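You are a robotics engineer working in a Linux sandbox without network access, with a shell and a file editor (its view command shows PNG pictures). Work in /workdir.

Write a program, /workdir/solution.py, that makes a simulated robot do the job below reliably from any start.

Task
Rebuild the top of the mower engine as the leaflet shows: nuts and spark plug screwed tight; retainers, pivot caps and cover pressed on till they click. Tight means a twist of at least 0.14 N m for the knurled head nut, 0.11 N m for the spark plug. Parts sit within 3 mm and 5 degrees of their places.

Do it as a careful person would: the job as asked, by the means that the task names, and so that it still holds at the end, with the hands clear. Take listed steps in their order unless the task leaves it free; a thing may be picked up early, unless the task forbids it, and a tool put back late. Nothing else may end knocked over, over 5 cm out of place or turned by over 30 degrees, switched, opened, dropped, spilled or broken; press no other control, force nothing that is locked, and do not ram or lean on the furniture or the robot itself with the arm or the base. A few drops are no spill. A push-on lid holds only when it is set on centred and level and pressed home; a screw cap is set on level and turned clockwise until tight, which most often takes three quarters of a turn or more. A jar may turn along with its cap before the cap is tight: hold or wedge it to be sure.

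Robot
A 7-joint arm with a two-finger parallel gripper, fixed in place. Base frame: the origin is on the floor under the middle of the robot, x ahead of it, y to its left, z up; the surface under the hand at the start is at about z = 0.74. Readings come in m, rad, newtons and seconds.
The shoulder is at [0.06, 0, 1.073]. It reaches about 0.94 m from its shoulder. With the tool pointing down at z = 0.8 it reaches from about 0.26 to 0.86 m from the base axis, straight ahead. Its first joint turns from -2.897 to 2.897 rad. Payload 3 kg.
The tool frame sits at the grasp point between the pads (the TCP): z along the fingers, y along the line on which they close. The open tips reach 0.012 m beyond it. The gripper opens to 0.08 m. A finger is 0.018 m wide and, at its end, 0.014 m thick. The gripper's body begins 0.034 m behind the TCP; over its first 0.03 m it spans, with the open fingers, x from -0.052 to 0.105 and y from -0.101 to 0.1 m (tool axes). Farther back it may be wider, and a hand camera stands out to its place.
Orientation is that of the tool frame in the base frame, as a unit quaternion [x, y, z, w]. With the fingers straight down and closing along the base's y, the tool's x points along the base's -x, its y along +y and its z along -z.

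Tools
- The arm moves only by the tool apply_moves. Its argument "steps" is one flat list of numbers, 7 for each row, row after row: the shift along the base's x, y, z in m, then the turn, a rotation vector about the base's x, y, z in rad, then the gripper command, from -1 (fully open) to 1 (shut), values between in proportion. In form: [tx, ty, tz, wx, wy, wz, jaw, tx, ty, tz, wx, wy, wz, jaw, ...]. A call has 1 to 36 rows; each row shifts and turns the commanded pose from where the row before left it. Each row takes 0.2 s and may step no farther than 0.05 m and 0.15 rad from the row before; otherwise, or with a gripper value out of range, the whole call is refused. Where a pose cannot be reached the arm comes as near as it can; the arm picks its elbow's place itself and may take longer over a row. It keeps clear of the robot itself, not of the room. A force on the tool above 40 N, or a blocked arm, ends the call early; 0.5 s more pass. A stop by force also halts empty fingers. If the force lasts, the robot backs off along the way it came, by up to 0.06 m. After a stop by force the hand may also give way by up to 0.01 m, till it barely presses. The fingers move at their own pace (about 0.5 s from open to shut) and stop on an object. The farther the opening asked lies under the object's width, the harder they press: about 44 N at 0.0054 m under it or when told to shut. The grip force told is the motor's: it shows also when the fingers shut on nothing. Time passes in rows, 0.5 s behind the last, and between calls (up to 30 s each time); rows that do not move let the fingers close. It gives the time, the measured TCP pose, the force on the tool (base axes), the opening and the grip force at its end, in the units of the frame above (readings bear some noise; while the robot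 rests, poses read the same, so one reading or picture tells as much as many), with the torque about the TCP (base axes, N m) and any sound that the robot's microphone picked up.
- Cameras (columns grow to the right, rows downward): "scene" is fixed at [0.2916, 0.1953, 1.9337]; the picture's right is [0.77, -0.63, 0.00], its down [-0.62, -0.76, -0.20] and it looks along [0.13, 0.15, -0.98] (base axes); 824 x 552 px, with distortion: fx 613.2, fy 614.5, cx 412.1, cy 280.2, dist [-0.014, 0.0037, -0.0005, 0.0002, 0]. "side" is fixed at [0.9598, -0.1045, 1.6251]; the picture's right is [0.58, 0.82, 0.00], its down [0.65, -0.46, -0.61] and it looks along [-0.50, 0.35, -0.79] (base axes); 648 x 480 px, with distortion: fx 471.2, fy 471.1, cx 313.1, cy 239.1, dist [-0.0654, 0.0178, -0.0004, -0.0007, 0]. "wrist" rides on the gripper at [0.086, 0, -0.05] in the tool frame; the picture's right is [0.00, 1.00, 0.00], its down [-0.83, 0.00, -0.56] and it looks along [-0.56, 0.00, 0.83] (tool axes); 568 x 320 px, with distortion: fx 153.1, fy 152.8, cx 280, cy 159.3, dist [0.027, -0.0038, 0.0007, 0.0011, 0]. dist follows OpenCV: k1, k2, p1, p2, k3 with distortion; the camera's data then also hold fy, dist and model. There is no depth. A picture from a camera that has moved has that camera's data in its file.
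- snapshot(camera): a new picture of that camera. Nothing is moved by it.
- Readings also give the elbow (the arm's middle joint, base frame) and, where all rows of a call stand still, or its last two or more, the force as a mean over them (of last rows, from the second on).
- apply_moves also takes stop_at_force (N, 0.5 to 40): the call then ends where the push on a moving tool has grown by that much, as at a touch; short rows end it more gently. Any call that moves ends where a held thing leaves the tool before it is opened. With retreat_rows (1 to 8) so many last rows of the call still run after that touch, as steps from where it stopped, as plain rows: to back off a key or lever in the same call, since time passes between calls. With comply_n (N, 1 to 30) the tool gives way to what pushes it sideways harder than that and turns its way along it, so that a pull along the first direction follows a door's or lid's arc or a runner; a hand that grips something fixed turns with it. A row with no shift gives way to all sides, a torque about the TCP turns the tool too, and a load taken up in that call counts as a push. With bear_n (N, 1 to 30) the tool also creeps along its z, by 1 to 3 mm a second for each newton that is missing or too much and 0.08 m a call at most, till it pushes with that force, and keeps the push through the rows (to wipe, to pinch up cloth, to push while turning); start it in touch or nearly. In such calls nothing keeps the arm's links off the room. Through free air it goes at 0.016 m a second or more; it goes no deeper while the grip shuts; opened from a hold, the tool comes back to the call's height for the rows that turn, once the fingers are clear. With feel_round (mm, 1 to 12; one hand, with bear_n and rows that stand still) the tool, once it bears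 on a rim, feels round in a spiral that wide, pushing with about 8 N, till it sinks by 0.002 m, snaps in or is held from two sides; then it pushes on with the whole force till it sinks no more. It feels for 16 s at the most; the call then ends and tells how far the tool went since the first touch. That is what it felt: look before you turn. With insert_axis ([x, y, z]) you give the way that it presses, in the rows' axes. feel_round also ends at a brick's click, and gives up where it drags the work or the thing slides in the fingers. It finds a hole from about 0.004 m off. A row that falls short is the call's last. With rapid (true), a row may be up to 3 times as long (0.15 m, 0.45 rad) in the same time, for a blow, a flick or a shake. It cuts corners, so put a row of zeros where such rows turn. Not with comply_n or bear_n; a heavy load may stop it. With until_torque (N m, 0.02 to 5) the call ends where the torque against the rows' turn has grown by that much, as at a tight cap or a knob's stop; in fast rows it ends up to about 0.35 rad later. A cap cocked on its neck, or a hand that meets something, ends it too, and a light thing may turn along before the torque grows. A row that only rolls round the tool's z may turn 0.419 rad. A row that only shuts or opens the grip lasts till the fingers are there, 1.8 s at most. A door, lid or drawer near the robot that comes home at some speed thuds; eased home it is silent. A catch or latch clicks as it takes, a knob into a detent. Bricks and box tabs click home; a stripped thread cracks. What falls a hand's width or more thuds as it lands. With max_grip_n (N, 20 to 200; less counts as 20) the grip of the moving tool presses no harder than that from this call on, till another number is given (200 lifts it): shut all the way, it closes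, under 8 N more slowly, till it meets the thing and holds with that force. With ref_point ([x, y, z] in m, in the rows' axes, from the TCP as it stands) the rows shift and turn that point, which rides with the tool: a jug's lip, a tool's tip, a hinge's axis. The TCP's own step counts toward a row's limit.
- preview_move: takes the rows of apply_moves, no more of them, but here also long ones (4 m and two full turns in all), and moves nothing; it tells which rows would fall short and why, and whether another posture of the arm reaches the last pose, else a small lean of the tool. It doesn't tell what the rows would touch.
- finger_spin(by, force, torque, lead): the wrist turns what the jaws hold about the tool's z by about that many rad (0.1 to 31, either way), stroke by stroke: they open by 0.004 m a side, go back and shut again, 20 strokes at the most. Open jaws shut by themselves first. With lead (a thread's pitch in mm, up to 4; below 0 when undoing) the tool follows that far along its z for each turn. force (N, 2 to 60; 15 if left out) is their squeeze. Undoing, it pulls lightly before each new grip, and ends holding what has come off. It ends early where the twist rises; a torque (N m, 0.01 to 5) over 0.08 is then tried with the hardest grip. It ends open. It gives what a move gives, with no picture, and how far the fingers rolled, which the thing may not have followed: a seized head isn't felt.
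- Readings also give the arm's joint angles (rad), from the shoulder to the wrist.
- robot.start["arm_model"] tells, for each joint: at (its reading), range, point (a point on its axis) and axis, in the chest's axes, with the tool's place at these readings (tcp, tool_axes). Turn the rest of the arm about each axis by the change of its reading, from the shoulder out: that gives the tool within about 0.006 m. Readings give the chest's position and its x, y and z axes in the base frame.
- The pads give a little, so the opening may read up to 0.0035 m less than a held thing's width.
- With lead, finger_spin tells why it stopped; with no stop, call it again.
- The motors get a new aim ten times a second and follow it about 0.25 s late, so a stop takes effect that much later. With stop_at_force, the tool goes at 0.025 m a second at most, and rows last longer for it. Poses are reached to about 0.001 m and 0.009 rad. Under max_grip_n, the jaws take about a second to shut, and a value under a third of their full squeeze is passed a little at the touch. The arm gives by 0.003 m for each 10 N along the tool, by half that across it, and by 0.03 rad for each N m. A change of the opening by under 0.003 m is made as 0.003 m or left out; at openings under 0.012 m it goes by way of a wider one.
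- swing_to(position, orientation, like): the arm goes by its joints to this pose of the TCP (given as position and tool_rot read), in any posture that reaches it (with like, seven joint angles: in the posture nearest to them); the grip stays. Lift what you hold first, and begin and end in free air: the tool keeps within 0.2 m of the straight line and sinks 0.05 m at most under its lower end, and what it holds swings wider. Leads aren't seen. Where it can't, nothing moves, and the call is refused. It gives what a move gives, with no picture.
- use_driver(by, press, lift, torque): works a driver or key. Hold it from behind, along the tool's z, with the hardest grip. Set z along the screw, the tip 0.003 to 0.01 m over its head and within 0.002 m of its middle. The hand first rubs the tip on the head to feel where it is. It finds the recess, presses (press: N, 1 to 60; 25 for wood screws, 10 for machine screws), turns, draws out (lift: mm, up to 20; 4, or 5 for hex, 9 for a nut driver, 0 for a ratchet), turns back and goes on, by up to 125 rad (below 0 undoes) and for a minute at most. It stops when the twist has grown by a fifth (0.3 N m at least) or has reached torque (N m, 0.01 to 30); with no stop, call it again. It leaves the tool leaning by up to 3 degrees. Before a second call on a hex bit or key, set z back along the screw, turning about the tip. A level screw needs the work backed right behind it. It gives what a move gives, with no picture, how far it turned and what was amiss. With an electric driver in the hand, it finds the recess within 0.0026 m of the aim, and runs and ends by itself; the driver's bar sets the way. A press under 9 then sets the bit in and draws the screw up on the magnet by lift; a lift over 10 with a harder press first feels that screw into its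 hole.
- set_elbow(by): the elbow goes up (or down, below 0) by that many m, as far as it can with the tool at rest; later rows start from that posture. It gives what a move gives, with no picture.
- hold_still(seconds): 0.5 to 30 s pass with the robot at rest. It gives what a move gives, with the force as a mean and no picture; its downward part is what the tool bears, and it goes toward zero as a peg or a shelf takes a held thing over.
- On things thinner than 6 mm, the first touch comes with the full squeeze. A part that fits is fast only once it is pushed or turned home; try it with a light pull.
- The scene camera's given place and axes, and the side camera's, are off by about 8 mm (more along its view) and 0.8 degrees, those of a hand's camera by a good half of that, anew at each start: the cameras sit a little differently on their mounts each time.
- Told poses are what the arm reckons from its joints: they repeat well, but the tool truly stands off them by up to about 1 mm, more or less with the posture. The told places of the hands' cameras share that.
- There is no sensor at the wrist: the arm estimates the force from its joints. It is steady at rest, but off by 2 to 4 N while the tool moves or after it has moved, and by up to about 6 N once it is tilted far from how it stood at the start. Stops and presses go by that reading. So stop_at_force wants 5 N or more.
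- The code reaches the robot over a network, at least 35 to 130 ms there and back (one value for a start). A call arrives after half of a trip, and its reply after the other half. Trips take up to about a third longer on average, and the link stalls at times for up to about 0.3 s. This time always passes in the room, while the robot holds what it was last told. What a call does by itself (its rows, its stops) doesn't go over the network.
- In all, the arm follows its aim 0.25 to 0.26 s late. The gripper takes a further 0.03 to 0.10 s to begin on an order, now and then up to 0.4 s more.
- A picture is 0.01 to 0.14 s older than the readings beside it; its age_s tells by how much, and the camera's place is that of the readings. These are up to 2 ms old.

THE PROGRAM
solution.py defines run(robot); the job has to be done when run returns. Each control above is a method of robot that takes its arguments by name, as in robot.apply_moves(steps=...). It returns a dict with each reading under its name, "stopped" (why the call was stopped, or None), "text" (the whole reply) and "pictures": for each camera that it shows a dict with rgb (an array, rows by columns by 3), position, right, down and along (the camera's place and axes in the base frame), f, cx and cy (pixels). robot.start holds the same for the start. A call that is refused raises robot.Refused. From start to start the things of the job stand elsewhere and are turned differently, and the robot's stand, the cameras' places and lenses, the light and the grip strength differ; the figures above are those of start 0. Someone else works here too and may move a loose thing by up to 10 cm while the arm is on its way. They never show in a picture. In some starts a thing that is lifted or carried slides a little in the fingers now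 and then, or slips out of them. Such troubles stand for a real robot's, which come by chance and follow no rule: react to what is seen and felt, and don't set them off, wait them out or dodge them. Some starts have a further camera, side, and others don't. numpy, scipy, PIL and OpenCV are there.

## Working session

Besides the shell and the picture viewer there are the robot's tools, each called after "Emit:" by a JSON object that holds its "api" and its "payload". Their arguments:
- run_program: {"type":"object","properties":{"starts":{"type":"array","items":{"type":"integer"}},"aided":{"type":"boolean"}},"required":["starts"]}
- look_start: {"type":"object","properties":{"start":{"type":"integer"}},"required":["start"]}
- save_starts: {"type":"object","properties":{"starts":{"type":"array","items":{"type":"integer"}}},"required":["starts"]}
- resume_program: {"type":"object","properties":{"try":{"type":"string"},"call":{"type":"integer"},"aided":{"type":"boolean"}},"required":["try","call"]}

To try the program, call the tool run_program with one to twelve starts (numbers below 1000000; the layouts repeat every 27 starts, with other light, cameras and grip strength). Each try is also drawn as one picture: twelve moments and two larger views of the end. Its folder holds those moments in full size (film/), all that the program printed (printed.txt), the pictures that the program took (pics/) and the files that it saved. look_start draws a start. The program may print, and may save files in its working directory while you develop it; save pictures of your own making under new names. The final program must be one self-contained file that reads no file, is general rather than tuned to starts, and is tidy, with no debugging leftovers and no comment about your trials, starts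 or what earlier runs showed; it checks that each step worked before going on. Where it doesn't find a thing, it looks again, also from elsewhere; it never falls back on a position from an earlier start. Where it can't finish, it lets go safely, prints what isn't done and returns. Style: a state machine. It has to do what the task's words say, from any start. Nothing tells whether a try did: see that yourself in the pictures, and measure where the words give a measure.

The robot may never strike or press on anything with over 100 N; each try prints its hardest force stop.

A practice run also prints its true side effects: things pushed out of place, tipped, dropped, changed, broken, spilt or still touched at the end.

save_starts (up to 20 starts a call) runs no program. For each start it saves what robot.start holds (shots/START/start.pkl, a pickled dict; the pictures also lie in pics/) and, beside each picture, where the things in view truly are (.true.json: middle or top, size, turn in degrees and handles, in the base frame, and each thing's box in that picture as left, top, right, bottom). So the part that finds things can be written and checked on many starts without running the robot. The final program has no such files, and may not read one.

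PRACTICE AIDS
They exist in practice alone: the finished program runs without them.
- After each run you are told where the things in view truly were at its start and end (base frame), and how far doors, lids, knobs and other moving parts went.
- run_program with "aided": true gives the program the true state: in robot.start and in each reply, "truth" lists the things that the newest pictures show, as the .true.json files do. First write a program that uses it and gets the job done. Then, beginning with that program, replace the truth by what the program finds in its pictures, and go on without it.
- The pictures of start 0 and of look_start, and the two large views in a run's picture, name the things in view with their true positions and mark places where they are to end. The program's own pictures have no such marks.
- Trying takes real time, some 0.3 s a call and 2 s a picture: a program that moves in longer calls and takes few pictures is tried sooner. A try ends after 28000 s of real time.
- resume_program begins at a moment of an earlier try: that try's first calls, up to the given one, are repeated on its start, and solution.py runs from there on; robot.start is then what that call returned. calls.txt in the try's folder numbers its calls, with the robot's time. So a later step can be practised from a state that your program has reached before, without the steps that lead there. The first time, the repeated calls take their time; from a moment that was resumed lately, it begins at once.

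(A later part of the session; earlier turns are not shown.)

```bash
cd /workdir && wc -l src/* && cat src/k_job.py && cat src/i_bench.py
```

```text
   116 src/a_base.py
   153 src/b_kin.py
   160 src/c_view.py
   187 src/d_fit.py
   190 src/e_parts.py
   169 src/f_find.py
   137 src/g_arm.py
   241 src/h_plan.py
   353 src/i_bench.py
   248 src/ik_gasket.py
   387 src/j_skills.py
   196 src/k_job.py
  2537 total
# ------------------------------------------------------------------------------------------------
# The job
# ------------------------------------------------------------------------------------------------

class State(Enum):
    LOCATE = auto()     # find the block and calibrate the camera
    SURVEY = auto()     # find the loose parts
    PREPARE = auto()    # move parts that are in the way now or would be out of reach later
    FETCH = auto()      # take the part for the next step
    MOUNT = auto()      # put it in its place
    FASTEN = auto()     # screw it tight
    CHECK = auto()      # look whether it sits as it should
    RECOVER = auto()    # get clear after a step that did not work
    FINISH = auto()     # let go, get clear and tell what is not done
    DONE = auto()


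class Job(Fitter):
    detours = 0  # DEVONLY
    PATIENCE = 9        # troubles that are borne within one step

    def __init__(self, robot):
        super().__init__(robot)
        self.steps = list(STEPS)
        self.troubles = self.detours = 0
        self.state = State.LOCATE

    def run(self):
        while self.state is not State.DONE:
            checkpoint(self)
            try:
                self.state = getattr(self, "on_" + self.state.name.lower())()
            except (Trouble, ValueError, LookupError) as trouble:
                print(f"Trouble: {trouble}.")
                note("TROUBLE", trouble, "" if isinstance(trouble, Trouble) else __import__("traceback").format_exc()[-900:])
                self.troubles += 1
                self.state = State.RECOVER if self.troubles <= self.PATIENCE else State.FINISH

    def on_locate(self):
        self.locate_block()
        return State.SURVEY

    def on_survey(self):
        self.survey()
        return State.PREPARE

    def on_prepare(self):
        if self.steps[0].kind is GASKET:
            self.make_room_for_gasket()
        elif self.steps[0].kind is HEAD:
            self.return_stand()
            self.kept_free = []
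            self.clear_corners()
        elif self.steps[0].kind is PLUG:
            self.measure_head()
        return State.FETCH

    def on_fetch(self):
        step = self.steps[0]
        parts = [thing for thing in self.loose if thing.kind.proper is step.kind]
        if not parts:
            raise Trouble(f"no {step.kind.name} is in sight")
        if step.kind is GASKET:
            self.take_gasket(parts[0])
            return State.MOUNT
        for part in parts:
            if part.kind is step.kind and self.pick(part, mounting_grasps(step.kind), self.usable(step)):
                return State.MOUNT
        self.detours += 1
        if self.detours > self.PATIENCE:
            raise Trouble(f"there is no way to take the {step.kind.name} to its place")
        if not (parts[0].kind.righted and self.tip_up(parts[0])):
            self.relocate(parts[0])
        return State.FETCH

    def on_mount(self):
        self.mount(self.steps[0])
        return State.FASTEN

    def on_fasten(self):
        self.fasten(self.steps[0])
        return State.CHECK

    def on_check(self):
        step = self.steps[0]
        if not self.inspect(step):
            self.mounted.pop()
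            self.fast = False
            raise Trouble(f"the {step.kind.name} is not in its place")
        if not self.fast:
            return State.FASTEN
        self.steps.pop(0)
        self.troubles, self.detours, self.fast = 0, 0, False
        return State.PREPARE if self.steps else State.FINISH

    def on_recover(self):
        step, self.care = self.steps[0], 6.0
        lost = self.get_clear()
        if self.deck is None:
            return State.LOCATE
        if lost and apart(lost.pose.p, self.base(step)(*step.place)) < 10:
            self.mounted.append(Thing(lost.kind, Pose(self.base(step)(*step.place), lost.pose.level().R)))
        elif lost:
            lost.pose = Pose.flat(*lost.patch.p[:2], self.level, lost.patch.yaw) @ lost.kind.rest
            self.loose.append(lost)
            self.search(lost)
        elif self.load:
            again = self.load.kind is step.kind and self.troubles % 3 and self.usable(step)(self.grasp)
            if again or self.load.kind in (GASKET, ROD):
                return State.MOUNT
            self.set_aside()
        if len(self.mounted) + len(self.steps) > len(STEPS):
            return State.CHECK
        return State.PREPARE if self.knows_all and self.troubles % 3 else State.SURVEY

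    def on_finish(self):
        arm = self.arm
        with suppress(Trouble):
            if self.steps and self.get_clear() is None and self.load:
                self.put_down(lambda there: True)
        with suppress(Trouble):
            if self.load:
                arm.touch(arm.aim.raised((self.level - arm.aim.p[2]) / MM), 6, 0)
                self.let_go(arm.gap + 12)
            self.rise()
        print("Not done: " + ", ".join(step.kind.name for step in self.steps) + "."
              if self.steps else "The engine's top is rebuilt.")
        return State.DONE

    def make_room_for_gasket(self):
        """Clears what would be in the way of the scoop, and brings the stand within reach."""
        (gasket,), (stand,) = self.all_of(GASKET), self.all_of(STAND)
        self.slants = [slant for slant in SLANTS if self.plan_mount(STEPS[0], scooped(slant), 1.5)]
        way, hold, slant = self.plan_scoop(stand)
        self.kept_free = self.scoop_room(stand, way, hold, slant)
        for thing in [thing for thing in self.loose if thing is not gasket and self.in_the_way(thing.solids)]:
            self.relocate(thing)
        if way:
            if not self.measure_gasket(gasket, stand):
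                raise Trouble("the gasket has been moved")
            way[0] = stand.pose
            self.stand_moves.append((way, hold))
            self.slide_stand(way, hold)
            gasket.pose = stand.pose.moved(y=20)

    def clear_corners(self):
        """Moves the parts that could not be reached any more once the head is on."""
        ahead = [Thing(HEAD, self.deck.raised(HEAD_TOP)), Thing(PLUG, self.deck.moved(0, PLUG_Y, HEAD_TOP - 12))]
        planner = Planner(self.chain, self.level, self.fixed + ahead)
        for thing in [thing for thing in self.loose if thing.kind not in (HEAD, ROD)]:
            if not self.plan_pick(thing, plain_grasps(thing.kind), planner=planner):
                self.relocate(thing)

    def relocate(self, thing, waiting=()):
        """Moves a thing to a place from which it can be mounted, and first what is in its way."""
        note("relocate", thing.kind.name, at=self.deck.local(thing.pose.p))
        if not self.pick(thing, plain_grasps(thing.kind)):
            self.search(thing)
            for self.care in (6.0, 2.5):
                if self.pick_cornered(thing, waiting):
                    break
            else:
                raise Trouble(f"the {thing.kind.name} cannot be reached")
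        self.rise()
        self.care = 6.0
        self.set_aside()

    def pick_cornered(self, thing, waiting):
        """Picks a thing up by any hold, after moving the loose things that keep the hand from it."""
        choice = plain_grasps(thing.kind)
        if self.pick(thing, choice + self.planner.makeshift_grasps(thing)):
            return True
        others = [other for other in self.loose if other.kind is not ROD and other not in (thing, *waiting)]
        planner = Planner(self.chain, self.level, [one for one in self.things if one not in others], self.care)
        choice += planner.makeshift_grasps(thing)
        plan = self.plan_pick(thing, choice, planner=planner)
        if plan is None:
            return False
        grasp, spot = plan
        kept_free, care = self.kept_free, self.care
        self.kept_free = kept_free + self.sweep(between(spot.pose, thing.pose @ grasp.tool, 12, 0.1), grasp.opening)
        for other in [other for other in others if self.in_the_way(other.solids)]:
            self.relocate(other, (thing, *waiting))
        self.kept_free, self.care = kept_free, care
        return self.pick(thing, choice)

    def set_aside(self):
        """Puts the load down at a place from which it can be mounted."""
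        kind = self.load.kind
        step = next(step for step in self.steps if step.kind is kind.proper)
        holds = tipping_grasps(kind) if kind.righted else list(filter(self.usable(step), mounting_grasps(kind)))
        self.put_down(lambda there: not holds or self.plan_pick(there, holds))


def run(robot):
    Job(robot).run()
# ------------------------------------------------------------------------------------------------
# The bench: what stands where, and how the arm gets about, looks, picks up and puts down
# ------------------------------------------------------------------------------------------------

# Places on the table, in the engine's frame, from above which it is looked over.
SURVEYS = ([(0, 170), (190, 130), (380, 20), (220, -100), (-150, -120), (-380, 0), (-200, 110)],
           [(-110, 180), (110, 190), (320, 170), (450, -90), (160, 0), (30, -170), (-170, -10),
            (-330, -120), (-400, 140)])
ROD_SLOTS = (0, 55)


class Bench:
    way_back = (); scenes = ()  # DEVONLY
    def __init__(self, robot):
        self.arm = Arm(robot)
        self.chain = self.arm.chain
        self.level, self.deck, self.table = TABLE_GUESS, None, None
        self.fixed, self.loose, self.mounted = [], [], []
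        self.kept_free = []             # (centres, radii) of balls within which nothing is put down
        self.load = self.grasp = None   # the thing in the hand, in the tool's frame, and its grasp
        self.care = 6.0
        self.way_back = []              # the poses through which the hand last came down

    @property
    def things(self):
        return self.fixed + self.loose + self.mounted

    @property
    def planner(self):
        return Planner(self.chain, self.level, self.things, self.care)

    @property
    def knows_all(self):
        return all(len(self.all_of(kind)) == kind.count for kind in (ROD, *LOOSE))

    def all_of(self, kind):
        return [thing for thing in self.things if thing.kind.proper is kind]

    def above(self, goal):
        """How far (mm) the tool is above a pose."""
        return (self.arm.pose.p[2] - goal.p[2]) / MM

    def sweep(self, path, gap):
        """(centres, radii) of balls that cover the hand and the arm along a path, and some more."""
        balls = hand_balls(gap, 6)
        centres, radii = self.chain.arm_balls(self.chain.solve(path, 0.0)[0])
        return [(np.array([pose.points(balls[:, :3]) for pose in path]), balls[:, 3] + 4), (centres, radii + 14)]

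    def in_the_way(self, solids):
        return any(room(solids, centres, radii).min() < 0 for centres, radii in self.kept_free)

    # Getting about

    def rise(self):
        """Goes up to where the arm can swing freely, if need be by feeling back the way it came."""
        arm = self.arm
        for pose in [arm.aim, *self.way_back]:
            if pose is not arm.aim and arm.touch(pose, 12, 0):
                break
            spot = self.planner.way_up(arm.pose, arm.joints, arm.gap, self.load)
            if spot:
                arm.glide(*spot.way)
            if spot or pose in self.way_back[-1:]:
                self.way_back = []
                return
        raise Trouble("there is no free way up")

    def swing(self, top, joints, splits=2):
        """Swings to a pose above everything; in stages if the robot finds no way at one go."""
        arm = self.arm
        if arm.swing(top, joints):
            return
        note("swing refused", a=arm.joints, b=joints)
        if not splits:
            raise Trouble("the arm finds no way to swing")
        middle = (arm.joints + joints)[None] / 2
        p, R, _, _ = self.chain.forward(middle)
        height = max(p[0, 2], top.p[2], arm.pose.p[2]) + 40 * MM
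        stage = Pose(np.r_[self.chain.shoulder[:2], height] + 0.6 * heading(self.chain.azimuth(p[0])),
                     pointing(bearing(R[0])))
        self.swing(stage, self.chain.solve([stage], 0.0)[0][0], splits - 1)
        self.swing(top, joints, splits - 1)

    def get_clear(self):
        """Backs the hand out after a trouble; returns the load, as last held, if that is lost."""
        arm, lost = self.arm, None
        if self.load and (arm.dropped or arm.gap < self.grasp.width / 3):
            lost = Thing(self.load.kind, arm.pose @ self.load.pose)
            self.load = self.grasp = None
        if not self.load and (arm.reply["grip_force"] > 3 or arm.opening < arm.gap - 2):
            arm.grip(arm.gap + 8)
        back = UP if self.load else -arm.pose.R[:, 2]
        arm.touch(arm.pose.shifted(45 * MM * back), 20, 0)
        return lost

    def travel(self, spot, opening=None):
        arm, way = self.arm, [spot.pose]
        opening = arm.opening if opening is None else opening
        end = None
        if apart(arm.pose.p, spot.pose.p) < 150:
            end = self.planner.passes(arm.pose, arm.joints, way, max(arm.gap, opening), (), self.load, 10)
        if end is None or abs(end - spot.joints).max() > 0.25 or abs(end - arm.joints).max() > 1.0:
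            self.rise()
            self.swing(spot.way[-1], spot.top_joints)
            way = spot.way[-2::-1] + way
        arm.opening, self.way_back = opening, [spot.pose, *spot.way]
        arm.glide(*way)
        note("drift", planned=spot.joints, got=arm.joints) if abs(arm.joints - spot.joints)[[0, 2]].max() > 0.2 else None

    def view_from(self, poses):
        """A picture from the first of the tool poses that can be reached, or None."""
        spot = self.planner.first(poses, self.arm.gap, self.load)
        if spot is None:
            return None
        self.travel(spot)
        return self.arm.look()

    def view_of(self, target, distance, pitch=-34, yaws=(0, 180)):
        """A picture of a point from above, or from nearer to the robot if that is out of reach."""
        azimuth = self.chain.azimuth(target)
        return self.view_from([self.arm.viewpoint(target - back * MM * heading(azimuth), azimuth + yaw * DEG,
                                                  pitch * DEG, distance)
                               for back in range(0, 300, 30) for yaw in yaws])

    # Looking

    def locate_block(self):
        """Finds the block, and by its known shape how the camera sits on the hand."""
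        arm, deck = self.arm, None
        ahead = self.chain.azimuth(arm.pose.p)
        for aside in (0, -50, 50, -100, 100):
            target = np.r_[self.chain.shoulder[:2], self.level] + 0.52 * heading(ahead + aside * DEG)
            view = self.view_of(target, 520, -30)
            deck = view and find_deck(view, self.level)
            if deck:
                break
        if not deck:
            raise Trouble("the engine block is not in sight")
        self.fixed = [Thing(BLOCK, deck)]
        azimuth = self.chain.azimuth(deck.p)
        views = [self.view_from([arm.viewpoint(deck(0, 10), azimuth + yaw * DEG, (pitch + more) * DEG, distance)
                                 for more in (0, 10, 20)])
                 for yaw, pitch, distance in ((0, -30, 230), (-90, 0, 190), (180, -10, 190), (90, 0, 190), (0, 0, 165))]
        views = [view for view in views if view]
        deck = max((fit(views, deck_drawing, deck.moved(yaw=yaw * DEG), FLAT_ANY_HEIGHT, WIDE_SEARCH, calibrate=True)
                    for yaw in range(0, 360, 90)), key=lambda found: found.match).pose
        deck = self.calibrate(views, deck, FLAT_ANY_HEIGHT)
        tool = Pose(deck(0, 0, 12), pointing(deck.yaw + np.pi))
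        spot = self.planner.first([tool.raised(40), tool.spun(np.pi).raised(40)], arm.SHUT)
        if spot is None:
            raise Trouble("the engine block is out of reach")
        self.travel(spot, arm.SHUT)
        arm.settle(spot.pose.raised(-33), 15)
        if not arm.touch(spot.pose.raised(-48), 5):
            raise Trouble("the fingers did not find the engine block")
        note("deck touch", above=self.above(tool), z=arm.pose.p[2] * 1e3 - 12)
        self.deck = self.calibrate(views, deck.raised(self.above(tool)), FLAT)
        self.level = self.deck(z=-DECK)[2]
        arm.glide(spot.pose)

    def calibrate(self, views, deck, freedom):
        """Fits the deck and the camera's offset on its mount to the views; returns the deck."""
        for reaches in [WIDE_SEARCH] * 3 + [(2, 1.5)]:
            found = fit(views, deck_drawing, deck, freedom, reaches, calibrate=True)
            deck = found.pose
            for view in views:
                view.mount = found.mount
        note("calibrate", match=found.match, mount=found.mount * 1e3, z=deck.p[2] * 1e3)
        if len(views) < 3 or found.match < 0.73:
            raise Trouble("the engine block could not be measured")
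        self.arm.mount, self.fixed = found.mount, [Thing(BLOCK, deck)]
        return deck

    def survey(self):
        """Finds all that is still to be mounted; looks from other places if something is missing."""
        wanted = {kind: kind.count - sum(thing.kind is kind for thing in self.mounted) for kind in LOOSE}
        wanted = {kind: count for kind, count in wanted.items() if count}
        views = []
        for places in SURVEYS:
            views += [self.view_of(self.deck(x, y, -DECK), 410) for x, y in places]
            views = [view for view in views if view]
            if not self.all_of(LEAFLET):
                self.table = Table(views, self.deck, self.chain.shoulder)
                self.fixed += filter(None, [find_leaflet(self.table, self.deck)])
            self.fixed = [thing for thing in self.fixed if thing.kind is not HOLDER]
            stands = self.all_of(STAND) if GASKET in wanted else []
            known = [thing for thing in self.fixed + self.mounted if thing not in stands]
            found = find_things(views, {HOLDER: 1, **wanted}, known, self.table, self.deck.p, 720)
            self.fixed += [thing for thing in found if thing.kind is HOLDER]
            self.loose = [thing for thing in found if thing.kind is not HOLDER]
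            taken = sum(thing.kind is ROD for thing in self.mounted)
            for holder in self.all_of(HOLDER):
                rods = [Thing(ROD, holder.pose.moved(x, 0, 5)) for x in ROD_SLOTS]
                rods.sort(key=lambda rod: -fit(nearest_views(views, rod.pose(z=80), [], 3), ROD.drawing,
                                               rod.pose, ROUND, (3, 2, 1.5)).match)
                self.loose += rods[:ROD.count - taken]
            if not self.all_of(STAND):
                self.fixed += [Thing(STAND, gasket.pose) for gasket in self.all_of(GASKET)]
            if self.all_of(LEAFLET) and self.knows_all:
                return

    def view_near(self, thing):
        """A picture from where the hand is, without the other things."""
        others = [other for other in self.loose if other is not thing and other.kind is not ROD]
        return self.arm.look().without(solids_of(others))

    def sight(self, thing):
        """Measures a loose thing from where the hand is; False if it is not where it was."""
        view = self.view_near(thing)
        if thing.kind is ROD:
            found, share = pinpoint_rod(view, thing.pose), 1.0
        else:
            found = pinpoint([view], thing)
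            share = colour_share(view, Thing(thing.kind, found.pose))
        note("sight", thing.kind.name, match=found.match, seen=found.seen, share=share, moved=apart(found.pose.p, thing.pose.p))
        topples = any(kind.proper is thing.kind.proper for kind in FALLEN)
        if found.match < (0.65 if share < 0.35 else 0.56 if topples else 0.45):
            return False
        thing.pose = found.pose
        return True

    def search(self, thing):
        """Looks from higher up for a thing that has been moved, and from close by how it lies."""
        view, proper = thing.kind is not ROD and self.view_of(thing.patch.p, 290), thing.kind.proper
        stands = self.all_of(STAND) if proper is GASKET else []
        known = [other for other in self.things if other not in (thing, *stands)]
        found = view and find_things([view], {proper: 1}, known, self.table, thing.patch.p, 220)
        if not found:
            self.loose.remove(thing)
            raise Trouble(f"the {proper.name} is not where it was")
        note("search", thing.kind.name, moved=apart(found[0].pose.p, thing.pose.p))
        thing.kind, thing.pose = proper, found[0].pose
        if any(kind.proper is proper for kind in FALLEN):
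            views = [self.view_of(thing.patch(z=8), 140, -5, yaws)
                     for yaws in ((0, 180, 30, -30, 150, -150), (90, -90, 60, -60, 120, -120))]
            others = solids_of(other for other in known if other in self.loose and other.kind is not ROD)
            if any(views):
                thing.kind, thing.pose = recognise([one.without(others) for one in views if one], thing)

    # Picking up and putting down

    def plan_pick(self, thing, choice, usable=None, planner=None):
        """(grasp, spot above it) for the best of the grasps that can be made and used, or None."""
        planner = planner or self.planner
        for grasp, joints in planner.grasps(thing, choice):
            if usable is None or usable(grasp):
                spot = planner.approach(thing, grasp, joints, Thing(thing.kind, grasp.held.inverse()))
                if spot:
                    return grasp, spot
        return None

    def pick(self, thing, choice, usable=None):
        """Picks the thing up with one of the grasps; False if none of them can be made."""
        arm, kind, name = self.arm, thing.kind, thing.kind.name
        for _ in range(5):
            if thing.kind is not kind:
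                raise Trouble(f"the {name} does not lie as it did")
            plan = self.plan_pick(thing, choice, usable)
            if plan is None:
                return False
            grasp, spot = plan
            planned = thing.pose @ grasp.tool
            self.travel(spot, grasp.opening)
            if not self.sight(thing):
                self.search(thing)
                continue
            tool = thing.pose @ grasp.tool
            spare, _ = self.planner.rate([tool], grasp.opening, (thing,), seed=arm.joints)
            off = apart(tool.p, planned.p) + 35 * abs(wrap(bearing(tool.R) - bearing(planned.R)))
            if off < (8 if spare[0] > -1 else 1.5):
                break
        else:
            raise Trouble(f"the {name} keeps moving")
        back = spot.pose.p - planned.p
        arm.settle(tool.shifted(0.6 * back))
        if arm.touch(tool, 8, 7) and (self.above(tool) < 3 or arm.touch(tool, 8, 7)):
            if self.above(tool) > 3:
                raise Trouble(f"the fingers met something on their way to the {name}")
            tool = tool.raised(self.above(tool) + 1)
        arm.settle(tool)
        miss = (thing.pose @ grasp.tool).local(arm.pose.p) * [1, 0, 1]
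        arm.grip(arm.SHUT)
        note("grip", name, gap=arm.gap, force=arm.reply["grip_force"], miss=miss, cost=grasp.cost)
        if not -3.5 < arm.gap - grasp.width < 3:
            raise Trouble(f"the fingers did not close on the {name} as they should")
        self.loose.remove(thing)
        self.hold(thing.kind, grasp, grasp.held.inverse().shifted(-miss * MM))
        arm.glide(tool.shifted(back), step=15)
        if thing.kind is ROD:
            arm.glide(arm.aim.raised(10))
        return True

    def tip_up(self, thing):
        """Tips a fallen thing up by a quarter turn; False if it cannot be taken as it lies."""
        kind = thing.kind
        if not self.pick(thing, tipping_grasps(kind)):
            return False
        self.load.kind = kind.righted
        self.rise()
        thing = self.put_down(lambda there: True)
        self.search(thing)
        if thing.kind is kind:
            raise Trouble(f"the {kind.name} has fallen back")
        return True

    def hold(self, kind, grasp, pose):
        self.load, self.grasp = Thing(kind, pose), grasp

    def let_go(self, opening):
        """Opens the fingers; returns the thing that they held, as it now stands."""
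        thing = Thing(self.load.kind, self.arm.pose @ self.load.pose)
        self.load = self.grasp = None
        self.arm.grip(opening)
        return thing

    def free_places(self, kind):
        """Poses on the table with room all round for the kind, the best first."""
        points = self.table.sheet.points[::5, ::5].reshape(-1, 3)
        size, radius = max(kind.half), self.chain.radius(points)
        points = points[(self.table.margin(points) > 45 + size) & (radius > 0.36) & (radius < 0.76)]
        solids = solids_of(self.things)
        low, high = (room(solids, (points + height * MM * UP)[:, None], np.zeros(1), enough)
                     for height, enough in ((5, size + 55.0), (90, 130.0)))
        merit = (low + high / 2 - 200 * np.maximum(abs(self.chain.radius(points) - 0.56) - 0.1, 0)
                 - 10 * np.linalg.norm(points - self.arm.pose.p, axis=1))
        best = (points[k] for k in np.argsort(-merit) if low[k] > size + 20
                and not self.in_the_way([Solid(Pose(points[k]), *upright(1.5 * size + 10, 0, 2 * size + 15))]))
        for point in itertools.islice(best, 0, 60, 3):
            yield [Pose.flat(*point, self.chain.azimuth(point) + yaw * DEG) @ kind.rest for yaw in range(0, 360, 30)]

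    def put_down(self, handy):
        """Sets the load down on the table at a place from which it is handy to take again."""
        arm, kind, held = self.arm, self.load.kind, self.load.pose.inverse()
        grasp = replace(self.grasp, tool=held, held=held)
        for poses in self.free_places(kind):
            planner = self.planner
            spare, joints = planner.rate([pose.raised(4) @ held for pose in poses], grasp.opening, swivel=0.0)
            for k in np.argsort(abs(joints[:, 4:] - [0, 0.9, 0]) @ [1, 2, 0.5]):
                thing = Thing(kind, poses[k])
                spot = spare[k] >= 0 and handy(thing) and planner.approach(
                    Thing(kind, poses[k].raised(4)), grasp, joints[k], self.load)
                if spot:
                    self.travel(spot)
                    tool = thing.pose @ held
                    arm.settle(tool.raised(16))
                    arm.touch(tool.raised(-1), 5, 8)
                    self.let_go(grasp.opening)
                    self.loose.append(thing)
                    arm.glide(arm.aim.shifted(spot.pose.p - tool.p), step=15)
                    return thing
        raise Trouble(f"there is no room to put the {kind.name} down")
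```

```bash
cd /workdir && cat src/j_skills.py
```

```text
# ------------------------------------------------------------------------------------------------
# Mounting the parts
# ------------------------------------------------------------------------------------------------

@dataclass(eq=False)
class Step:
    kind: Kind
    place: tuple        # of the part's origin, in the frame of the head or else of the deck
    turns: tuple        # yaws that it may have there; for round parts, the tool's bearings
    lift: float         # how far above its place it is lined up
    opening: float      # of the fingers when they let go
    sweep: float = 0.0  # degrees by which the tool turns it clockwise at one go

    @property
    def on_head(self):
        return self.kind not in (GASKET, HEAD, NUT)


HEAD_TOP = 35.5
TIGHT = 0.22        # N m: more than nuts and plug need, less than the pads slip at
NUT_TURNS, PLUG_TURNS = 6.3, 4.2
STEPS = [Step(GASKET, (0, 0, 1.5), (0,), 60, 10), Step(HEAD, (0, 0, HEAD_TOP), (0,), 52, 76),
         Step(NUT, (-48, 33, HEAD_TOP), (218, 38), 34, 24, 98),
         Step(NUT, (48, -33, HEAD_TOP), (220, 190, 250, 160, 280), 34, 24, 165),
         Step(NUT, (48, 33, HEAD_TOP), (240, 60), 34, 24, 98),
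         Step(NUT, (-48, -33, HEAD_TOP), (220, 190, 250, 160, 280), 34, 24, 165),
         Step(PLUG, (0, PLUG_Y, -12), (140, 155, 125, 70, 85, 55, 110, 170, 40, 95, 185, 200, 25, 10, 215, -5), 36, 30, 35),
         *[Step(SPRING, (x, 0, 0), (90 - 45 * np.sign(x), 270 - 45 * np.sign(x)), 56, 24) for x in SIDES],
         *[Step(RETAINER, (x, 0, 20), (90 - 45 * np.sign(x), 270 - 45 * np.sign(x)), 36, 24) for x in SIDES],
         *[Step(ROD, (x, ROD_Y, 30.5 - ROD_LENGTH), (90, 270), 150, 12) for x in SIDES],
         *[Step(ROCKER, (x, POST_Y, 30.5), (0, 180), 30, 19) for x in SIDES],
         *[Step(CAP, (x, POST_Y, 34.2), (180, 0), 26, 20) for x in SIDES],
         Step(COVER, (0, 26.8, 0), (0, 180), 64, 80)]


class Fitter(Scooper):
    """Knows how each kind of part is mounted, fastened and checked."""
    turned = 0.0  # DEVONLY

    def __init__(self, robot):
        super().__init__(robot)
        self.fast = False       # whether the part of the present step is known to hold
        self.turned = 0.0       # the turns that it has been given

    def base(self, step):
        if not step.on_head:
            return self.deck
        heads = [thing.pose for thing in self.mounted if thing.kind is HEAD]
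        return heads[0] if heads else self.deck.raised(HEAD_TOP)

    def tool_at(self, step, load, yaw):
        """The tool pose that has the load in its place."""
        place, held = self.base(step).moved(*step.place, yaw), load.pose.inverse()
        if step.kind.round or step.kind in (ROD, PLUG):
            place = place.moved(yaw=-bearing(held.R))
        return place @ held

    def retreat(self, step, tool):
        """Where the tool draws back to after it has let go."""
        if step.kind is GASKET:
            return tool.shifted(self.deck.R @ [-18, -18, 0] * MM)
        return tool @ at(z=-32 if step.kind is PLUG else -50)

    def plan_mount(self, step, load, gap):
        """(yaw, spot above the place) from which the load can be mounted, or None."""
        planner = self.planner
        near = () if step.kind is PLUG else self.mounted + self.all_of(BLOCK)
        axis = self.base(step)(*step.place)
        tops = {self.tool_at(step, load, yaw * DEG).raised(step.lift): yaw * DEG for yaw in step.turns}

        def suits(top, joints):
            down = top.raised(-step.lift + 4 * (step.kind is PLUG))
            path = [down.spun(-share * step.sweep * DEG, axis) for share in np.linspace(0, 1, 5)]
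            path.append(self.retreat(step, path[-1]))
            return planner.passes(top, joints, path, step.opening, near) is not None

        spot = planner.first(list(tops), gap, load, suits)
        return spot and (tops[spot.pose], spot)

    def usable(self, step):
        """A test of whether a grasp lets the hand mount the part."""
        known = {}

        def test(grasp):
            load = Thing(step.kind, grasp.held.inverse())
            key = tuple(np.round(self.tool_at(step, load, 0).points(100 * np.eye(3)), 4).flat)
            if key not in known:
                known[key] = self.plan_mount(step, load, grasp.width)
            return known[key]

        return test

    def measure_head(self):
        """The head has some play on its studs, so its holes are measured once it is screwed down."""
        head, = self.all_of(HEAD)
        views = [view for yaw in (0, 180) if (view := self.view_of(head.pose(0, 20), 170, -30, (yaw,)))]
        if views:
            found = fit(views, head_holes_drawing, self.deck.raised(HEAD_TOP), (0.001, 0.001, 0, 0, 0, 0.01), (3, 2, 1.5))
            note("head", n=len(views), match=found.match, seen=found.seen, at=self.deck.local(found.pose.p), yaw=wrap(found.pose.yaw - self.deck.yaw) / DEG)
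            if found.match > 0.55:
                head.pose = found.pose

    def measure_load(self, view):
        """Sees whether the load has slid down between the fingers."""
        load, pose = self.load, view.hand @ self.load.pose
        held, *slid = (fit([view], load.kind.drawing, pose.raised(-slide), (0.0003, 0.0003, 0.002, 0, 0, 0), (3, 2, 1.5))
                       for slide in range(0, 13, 3))
        found = max(slid, key=lambda found: found.match)
        note("load", load.kind.name, held=held.match, match=found.match, seen=found.seen, slide=(pose.p - found.pose.p)[2] / MM)
        if found.match > max(held.match + 0.15, 0.45) and found.pose.p[2] < pose.p[2] - 1.5 * MM:
            load.pose = view.hand.inverse() @ pose.raised((found.pose.p - pose.p)[2] / MM)

    def measure_rod(self, view):
        """Finds the held rod's tip; the rod stands partly off the pads' middle, partly it leans."""
        pose = view.hand @ self.load.pose
        poses = [pose.shifted(shift * MM) for shift in lattice(*[np.arange(-10, 10.1, 0.8)] * 2, (0,), 0)[:, :3]]
        eye = pose.local(view.camera.p)
        score = contrast(view, poses, rod_tip_drawing(eye)) - contrast(view, poses, flanks(0, 0, 3, -22, -6, eye, 6)) / 2
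        found = fit([view], rod_tip_drawing, poses[np.argmax(score)], ROUND, (1.5, 1.5))
        note("rod tip", match=found.match, shift=(found.pose.p - pose.p) @ view.hand.R / MM)
        if found.match > 0.5:
            lean = turn(np.cross(found.pose.p - pose.p, UP), 0.5 / (ROD_LENGTH * MM))
            self.load.pose = view.hand.inverse() @ Pose(found.pose.p, lean @ pose.R)

    def line_up(self, step):
        """Brings the load above its place and measures both; returns the tool's pose at the place."""
        plan = self.plan_mount(step, self.load, self.arm.gap)
        if plan is None:
            raise Trouble(f"the {step.kind.name} cannot be brought to its place")
        yaw, spot = plan
        self.travel(spot)
        if step.kind is GASKET:
            self.measure_held_gasket()
            return self.tool_at(step, self.load, yaw)
        view = self.arm.look()
        if step.kind is ROD:
            self.measure_rod(view)
        else:
            self.measure_load(view)
        return self.tool_at(step, self.load, yaw)

    def lower(self, goal, careful, newtons=6.0):
        """Lowers the load till it rests, slowly from a height (mm) on; returns how high it rests."""
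        arm = self.arm
        arm.settle(goal.raised(self.above(goal)), 15)
        for _ in range(3):
            height = self.above(goal)
            arm.touch(goal.raised(-5), newtons, careful + 8)
            note("lower", above=self.above(goal), off=goal.local(arm.pose.p)[:2], force=arm.force)
            if arm.dropped:
                raise Trouble(f"the {self.load.kind.name} slipped out of the fingers")
            if self.above(goal) < 2.5 or height - self.above(goal) < 1.5:
                break
        return self.above(goal)

    def feel_in(self, goal, newtons, **options):
        """Feels round for the hole or the pin that the load has missed."""
        clicked = self.arm.press(newtons, feel_round=3, **options)
        note("feel", above=self.above(goal), off=goal.local(self.arm.pose.p), clicked=clicked)
        return clicked

    def is_fast(self):
        """Tries the load with a light pull."""
        arm = self.arm
        start = arm.aim
        before = arm.pose.p[2]
        arm.follow([start.raised(3)], 1)
        risen = (arm.pose.p[2] - before) / MM
        note("pull", risen=risen, force=arm.force)
        arm.follow([start], 1)
        return risen < 1.5

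    def leave(self, step, pose=None):
        """Lets go of the mounted load and draws back."""
        thing = self.let_go(step.opening)
        thing.pose = pose or Pose(self.base(step)(*step.place), thing.pose.level().R)
        self.mounted.append(thing)
        self.arm.glide(self.retreat(step, self.arm.pose), step=12)
        return thing

    # Parts that are only set in place

    def mount_gasket(self, step):
        arm = self.arm
        goal = self.line_up(step)
        for x, y in [(0, 0)] + [(radius * np.cos(a), radius * np.sin(a)) for radius, count in ((1.2, 6), (2.4, 10), (3.6, 14))
                                for a in np.arange(count) * 2 * np.pi / count]:
            there = goal.shifted(self.deck.R @ [x, y, 0] * MM)
            arm.settle(there.raised(np.clip(self.above(goal) + 4, 48, step.lift)), 15)
            if not arm.touch(there.raised(18), 5):
                break
            note("gasket stop", x=x, y=y, above=self.above(goal))
        else:
            raise Trouble("the gasket does not go over the studs")
        thing = self.let_go(step.opening)
        thing.pose = self.deck.moved(*step.place)
        self.mounted.append(thing)
        arm.glide(self.retreat(step, arm.aim), step=4)

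    def mount_head(self, step):
        goal = self.line_up(step)
        if self.lower(goal, 48, 9) > 12:
            self.feel_in(goal, 10)
            self.arm.touch(self.arm.aim.raised(-self.above(goal) - 4), 9)
        if self.above(goal) > 12:
            raise Trouble("the head does not go down over the studs")
        self.leave(step, self.deck.moved(*step.place))

    def mount_spring(self, step):
        goal = self.line_up(step)
        if self.lower(goal, 34) > 12:
            raise Trouble("the spring does not go over the valve")
        self.leave(step)

    def mount_rod(self, step):
        goal = self.line_up(step)
        if self.lower(goal, ROD_LENGTH - 30.5 + 8) > 90:
            self.feel_in(goal, 6)
            self.arm.touch(self.arm.aim.raised(-self.above(goal) - 4), 6)
        if self.above(goal) > 55:
            slid = max(self.above(goal) - (ROD_LENGTH - 30.5), 0) % 10
            self.load.pose = self.load.pose.moved(z=-slid)
            raise Trouble("the push rod does not go into its hole")
        self.leave(step)

    def mount_rocker(self, step):
        goal = self.line_up(step)
        if self.lower(goal, 20) > 3.5:
            self.feel_in(goal, 6)
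        if self.above(goal) > 3.5:
            raise Trouble("the rocker does not go over its post")
        self.leave(step)

    # Parts that click home

    def mount_push_fit(self, step):
        arm, name = self.arm, step.kind.name
        goal = self.line_up(step)
        height = self.lower(goal, {RETAINER: 14, CAP: 17, COVER: 58}[step.kind], 7)
        clicked = arm.snapped
        if height > 3.5:
            clicked |= self.feel_in(goal, 10)
        if self.above(goal) > 4.5 or apart(arm.pose.p, goal.p) > 4.5 and not clicked:
            raise Trouble(f"the {name} does not go on")
        clicked = clicked or arm.press(24) or arm.press(30)
        note("pressed", above=self.above(goal), clicked=clicked, force=arm.force)
        arm.follow([arm.aim.raised(arm.force[2] / 2.5)], 3)
        arm.aim = arm.pose
        if not clicked and not self.is_fast():
            raise Trouble(f"the {name} does not click home")
        self.fast = True
        self.leave(step)

    def fasten_push_fit(self, step, thing):
        """Presses a part home with the finger tips, after it has got away from between them."""
        arm, top = self.arm, max(high[2] for _, high, _ in step.kind.boxes)
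        home = Pose(thing.pose(z=top + 12), pointing(self.base(step).yaw + step.turns[0] * DEG))
        self.come_down_on(home.raised(16), 9)
        arm.touch(home, 7)
        if self.above(home) > 3.5 or not (arm.press(24) or arm.press(30) or self.above(home) < 0.8):
            raise Trouble(f"the {step.kind.name} does not click home")
        arm.glide(arm.aim.raised(50), step=12)

    # Parts that are screwed

    def start_thread(self, step, goal):
        """Turns the load clockwise under a light push till its thread has caught."""
        arm, axis, self.turned = self.arm, self.base(step)(*step.place), 0.0
        for _ in range(3):
            start = arm.aim
            arm.follow([start.raised(-1).spun(-share * step.sweep * DEG, axis) for share in np.linspace(0, 1, 4)])
            arm.follow([arm.aim.raised(1)])
            if self.is_fast():
                return
            arm.follow([start.raised(2).spun(-share * step.sweep * DEG, axis) for share in np.linspace(1, 0, 4)])
            arm.touch(start.raised(-4), 5)
        raise Trouble(f"the {step.kind.name}'s thread does not catch")

    def screw(self, start, sweep, opening, turns, most):
        """Turns a part clockwise, hold after hold, by most turns at the most; True once it is tight.

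        The torque reading is noisy, so it counts only when the part has had about the turns that
        its thread takes, and only if it passes TIGHT in several strokes.
        """
        arm, stalls = self.arm, []
        self.come_down_on(start, opening)
        for _ in range(int(most * 2 * np.pi / sweep)):
            arm.grip(arm.SHUT)
            start = arm.centred(start)
            held = arm.gap > 8
            arm.send(arm.rolls(start, -sweep, arm.SHUT), until_torque=TIGHT)
            if not held or arm.gap < 8 or (arm.stopped and not arm.stalled):
                raise Trouble("the fingers lost their hold while screwing")
            start = arm.centred(start)
            gone = wrap(bearing(start.R) - bearing(arm.pose.R) - sweep / 2) + sweep / 2
            stalls.append(arm.stalled and (2 if gone < 45 * DEG else 1))
            self.turned += sweep / (2 * np.pi)
            note("stall", len(stalls), turned=self.turned, gone=gone / DEG, gap=arm.gap, twist=arm.twist) if arm.stalled else None
            arm.grip(opening)
            if (self.turned > turns and sum(stalls[-4:]) >= 7
                    or self.turned > turns + 1.5 and np.count_nonzero(stalls[-5:]) >= 3):
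                return True
            if not arm.send([(start.spun(-gone), opening)] + arm.rolls(start.spun(-gone), gone, opening)):
                raise Trouble("the fingers met something while screwing")
            arm.learn()
        return False

    def come_down_on(self, tool, opening):
        """Brings the open fingers round a part on the engine."""
        arm = self.arm
        if np.linalg.norm(arm.pose.p - tool.p) > 16 * MM:
            spot = self.planner.first([tool.raised(55)], opening)
            if spot is None:
                raise Trouble("a part on the engine cannot be reached from above")
            self.travel(spot, opening)
        arm.opening = opening
        arm.settle(tool.raised(max(self.above(tool), 0)))
        if self.above(tool) > 2 and arm.touch(tool, 8, 30):
            raise Trouble("the fingers met something on their way down to the engine")
        arm.settle(tool)

    def mount_nut(self, step):
        goal = self.line_up(step)
        if not 4 < self.lower(goal, 13, 5) < 15:
            raise Trouble("the nut does not meet its stud")
        self.start_thread(step, goal)
        self.let_go(step.opening)
        self.mounted.append(Thing(NUT, Pose(self.deck(*step.place), turn(UP, bearing(goal.R)))))

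    def fasten_nut(self, step, nut):
        start = Pose(nut.pose(z=25), pointing(nut.pose.yaw))
        if not self.screw(start, step.sweep * DEG, step.opening, NUT_TURNS, 11):
            raise Trouble("the nut does not come tight")
        self.arm.glide(self.arm.aim.raised(50), step=12)

    def mount_plug(self, step):
        arm = self.arm
        goal = self.line_up(step)
        if self.lower(goal, 20, 5) > 8:
            self.feel_in(goal, 8, insert_axis=[0.0, 0.0, -1.0])
        if self.above(goal) > 8:
            raise Trouble("the spark plug does not go into its hole")
        self.start_thread(step, goal)
        self.leave(step)

    def fasten_plug(self, step, plug):
        """Runs the plug down by its insulator and tightens it by its hexagon, between the valves."""
        planner, sweep = self.planner, 80 * DEG
        tops = [Pose(plug.pose(z=106), pointing(self.base(step).yaw + yaw * DEG)) for yaw in (130, 310)]
        spot = planner.first(tops, 30, suits=lambda top, joints: planner.passes(
            top, joints, [top.raised(-69), top.raised(-69).spun(-sweep)], 30, self.mounted) is not None)
        if spot is None:
            raise Trouble("the spark plug cannot be reached from above")
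        self.travel(spot, 22)
        self.screw(Pose(plug.pose(z=51), spot.pose.R), sweep, 20, PLUG_TURNS, 2.7 - self.turned)
        if not self.screw(Pose(plug.pose(z=37), spot.pose.R), sweep, 29, PLUG_TURNS, 5.5):
            raise Trouble("the spark plug does not come tight")
        self.arm.glide(self.arm.aim.raised(60), step=12)

    def mount(self, step):
        skills = {GASKET: self.mount_gasket, HEAD: self.mount_head, NUT: self.mount_nut, PLUG: self.mount_plug,
                  SPRING: self.mount_spring, ROD: self.mount_rod, ROCKER: self.mount_rocker}
        skills.get(step.kind, self.mount_push_fit)(step)

    def fasten(self, step):
        skills = {NUT: self.fasten_nut, PLUG: self.fasten_plug, RETAINER: self.fasten_push_fit,
                  CAP: self.fasten_push_fit, COVER: self.fasten_push_fit}
        if step.kind in skills and not self.fast:
            skills[step.kind](step, self.mounted[-1])
        self.fast = True

    def inspect(self, step):
        """Looks, from several sides if need be, whether the last part is at its place."""
        thing, arm = self.mounted[-1], self.arm
        drawing = rod_top_drawing if step.kind is ROD else step.kind.drawing
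        target = thing.pose(z=ROD_LENGTH * (step.kind is ROD))
        for yaw in (90, 270, 0, 180) if step.kind in (GASKET, HEAD) or not self.fast else (None, 90, 270, 0):
            view = arm.look() if yaw is None else self.view_from(
                [arm.viewpoint(target, self.deck.yaw + (yaw + more) * DEG, 0, 175) for more in (0, -30, 30)])
            for height in () if view is None else (0,) if self.fast else (0, 3, 6, 9):
                found = fit([view], drawing, thing.pose.raised(height), ROUND if step.kind.round else FLAT, (4, 3, 2, 1.5))
                note("inspect", step.kind.name, yaw, height, match=found.match, seen=found.seen, at=thing.pose.local(found.pose.p), turn=wrap(found.pose.yaw - thing.pose.yaw) / DEG, share=colour_share(view, thing))
                if found.match > 0.55 and apart(found.pose.p, thing.pose.p) < 3.5:
                    return True
        return False
```

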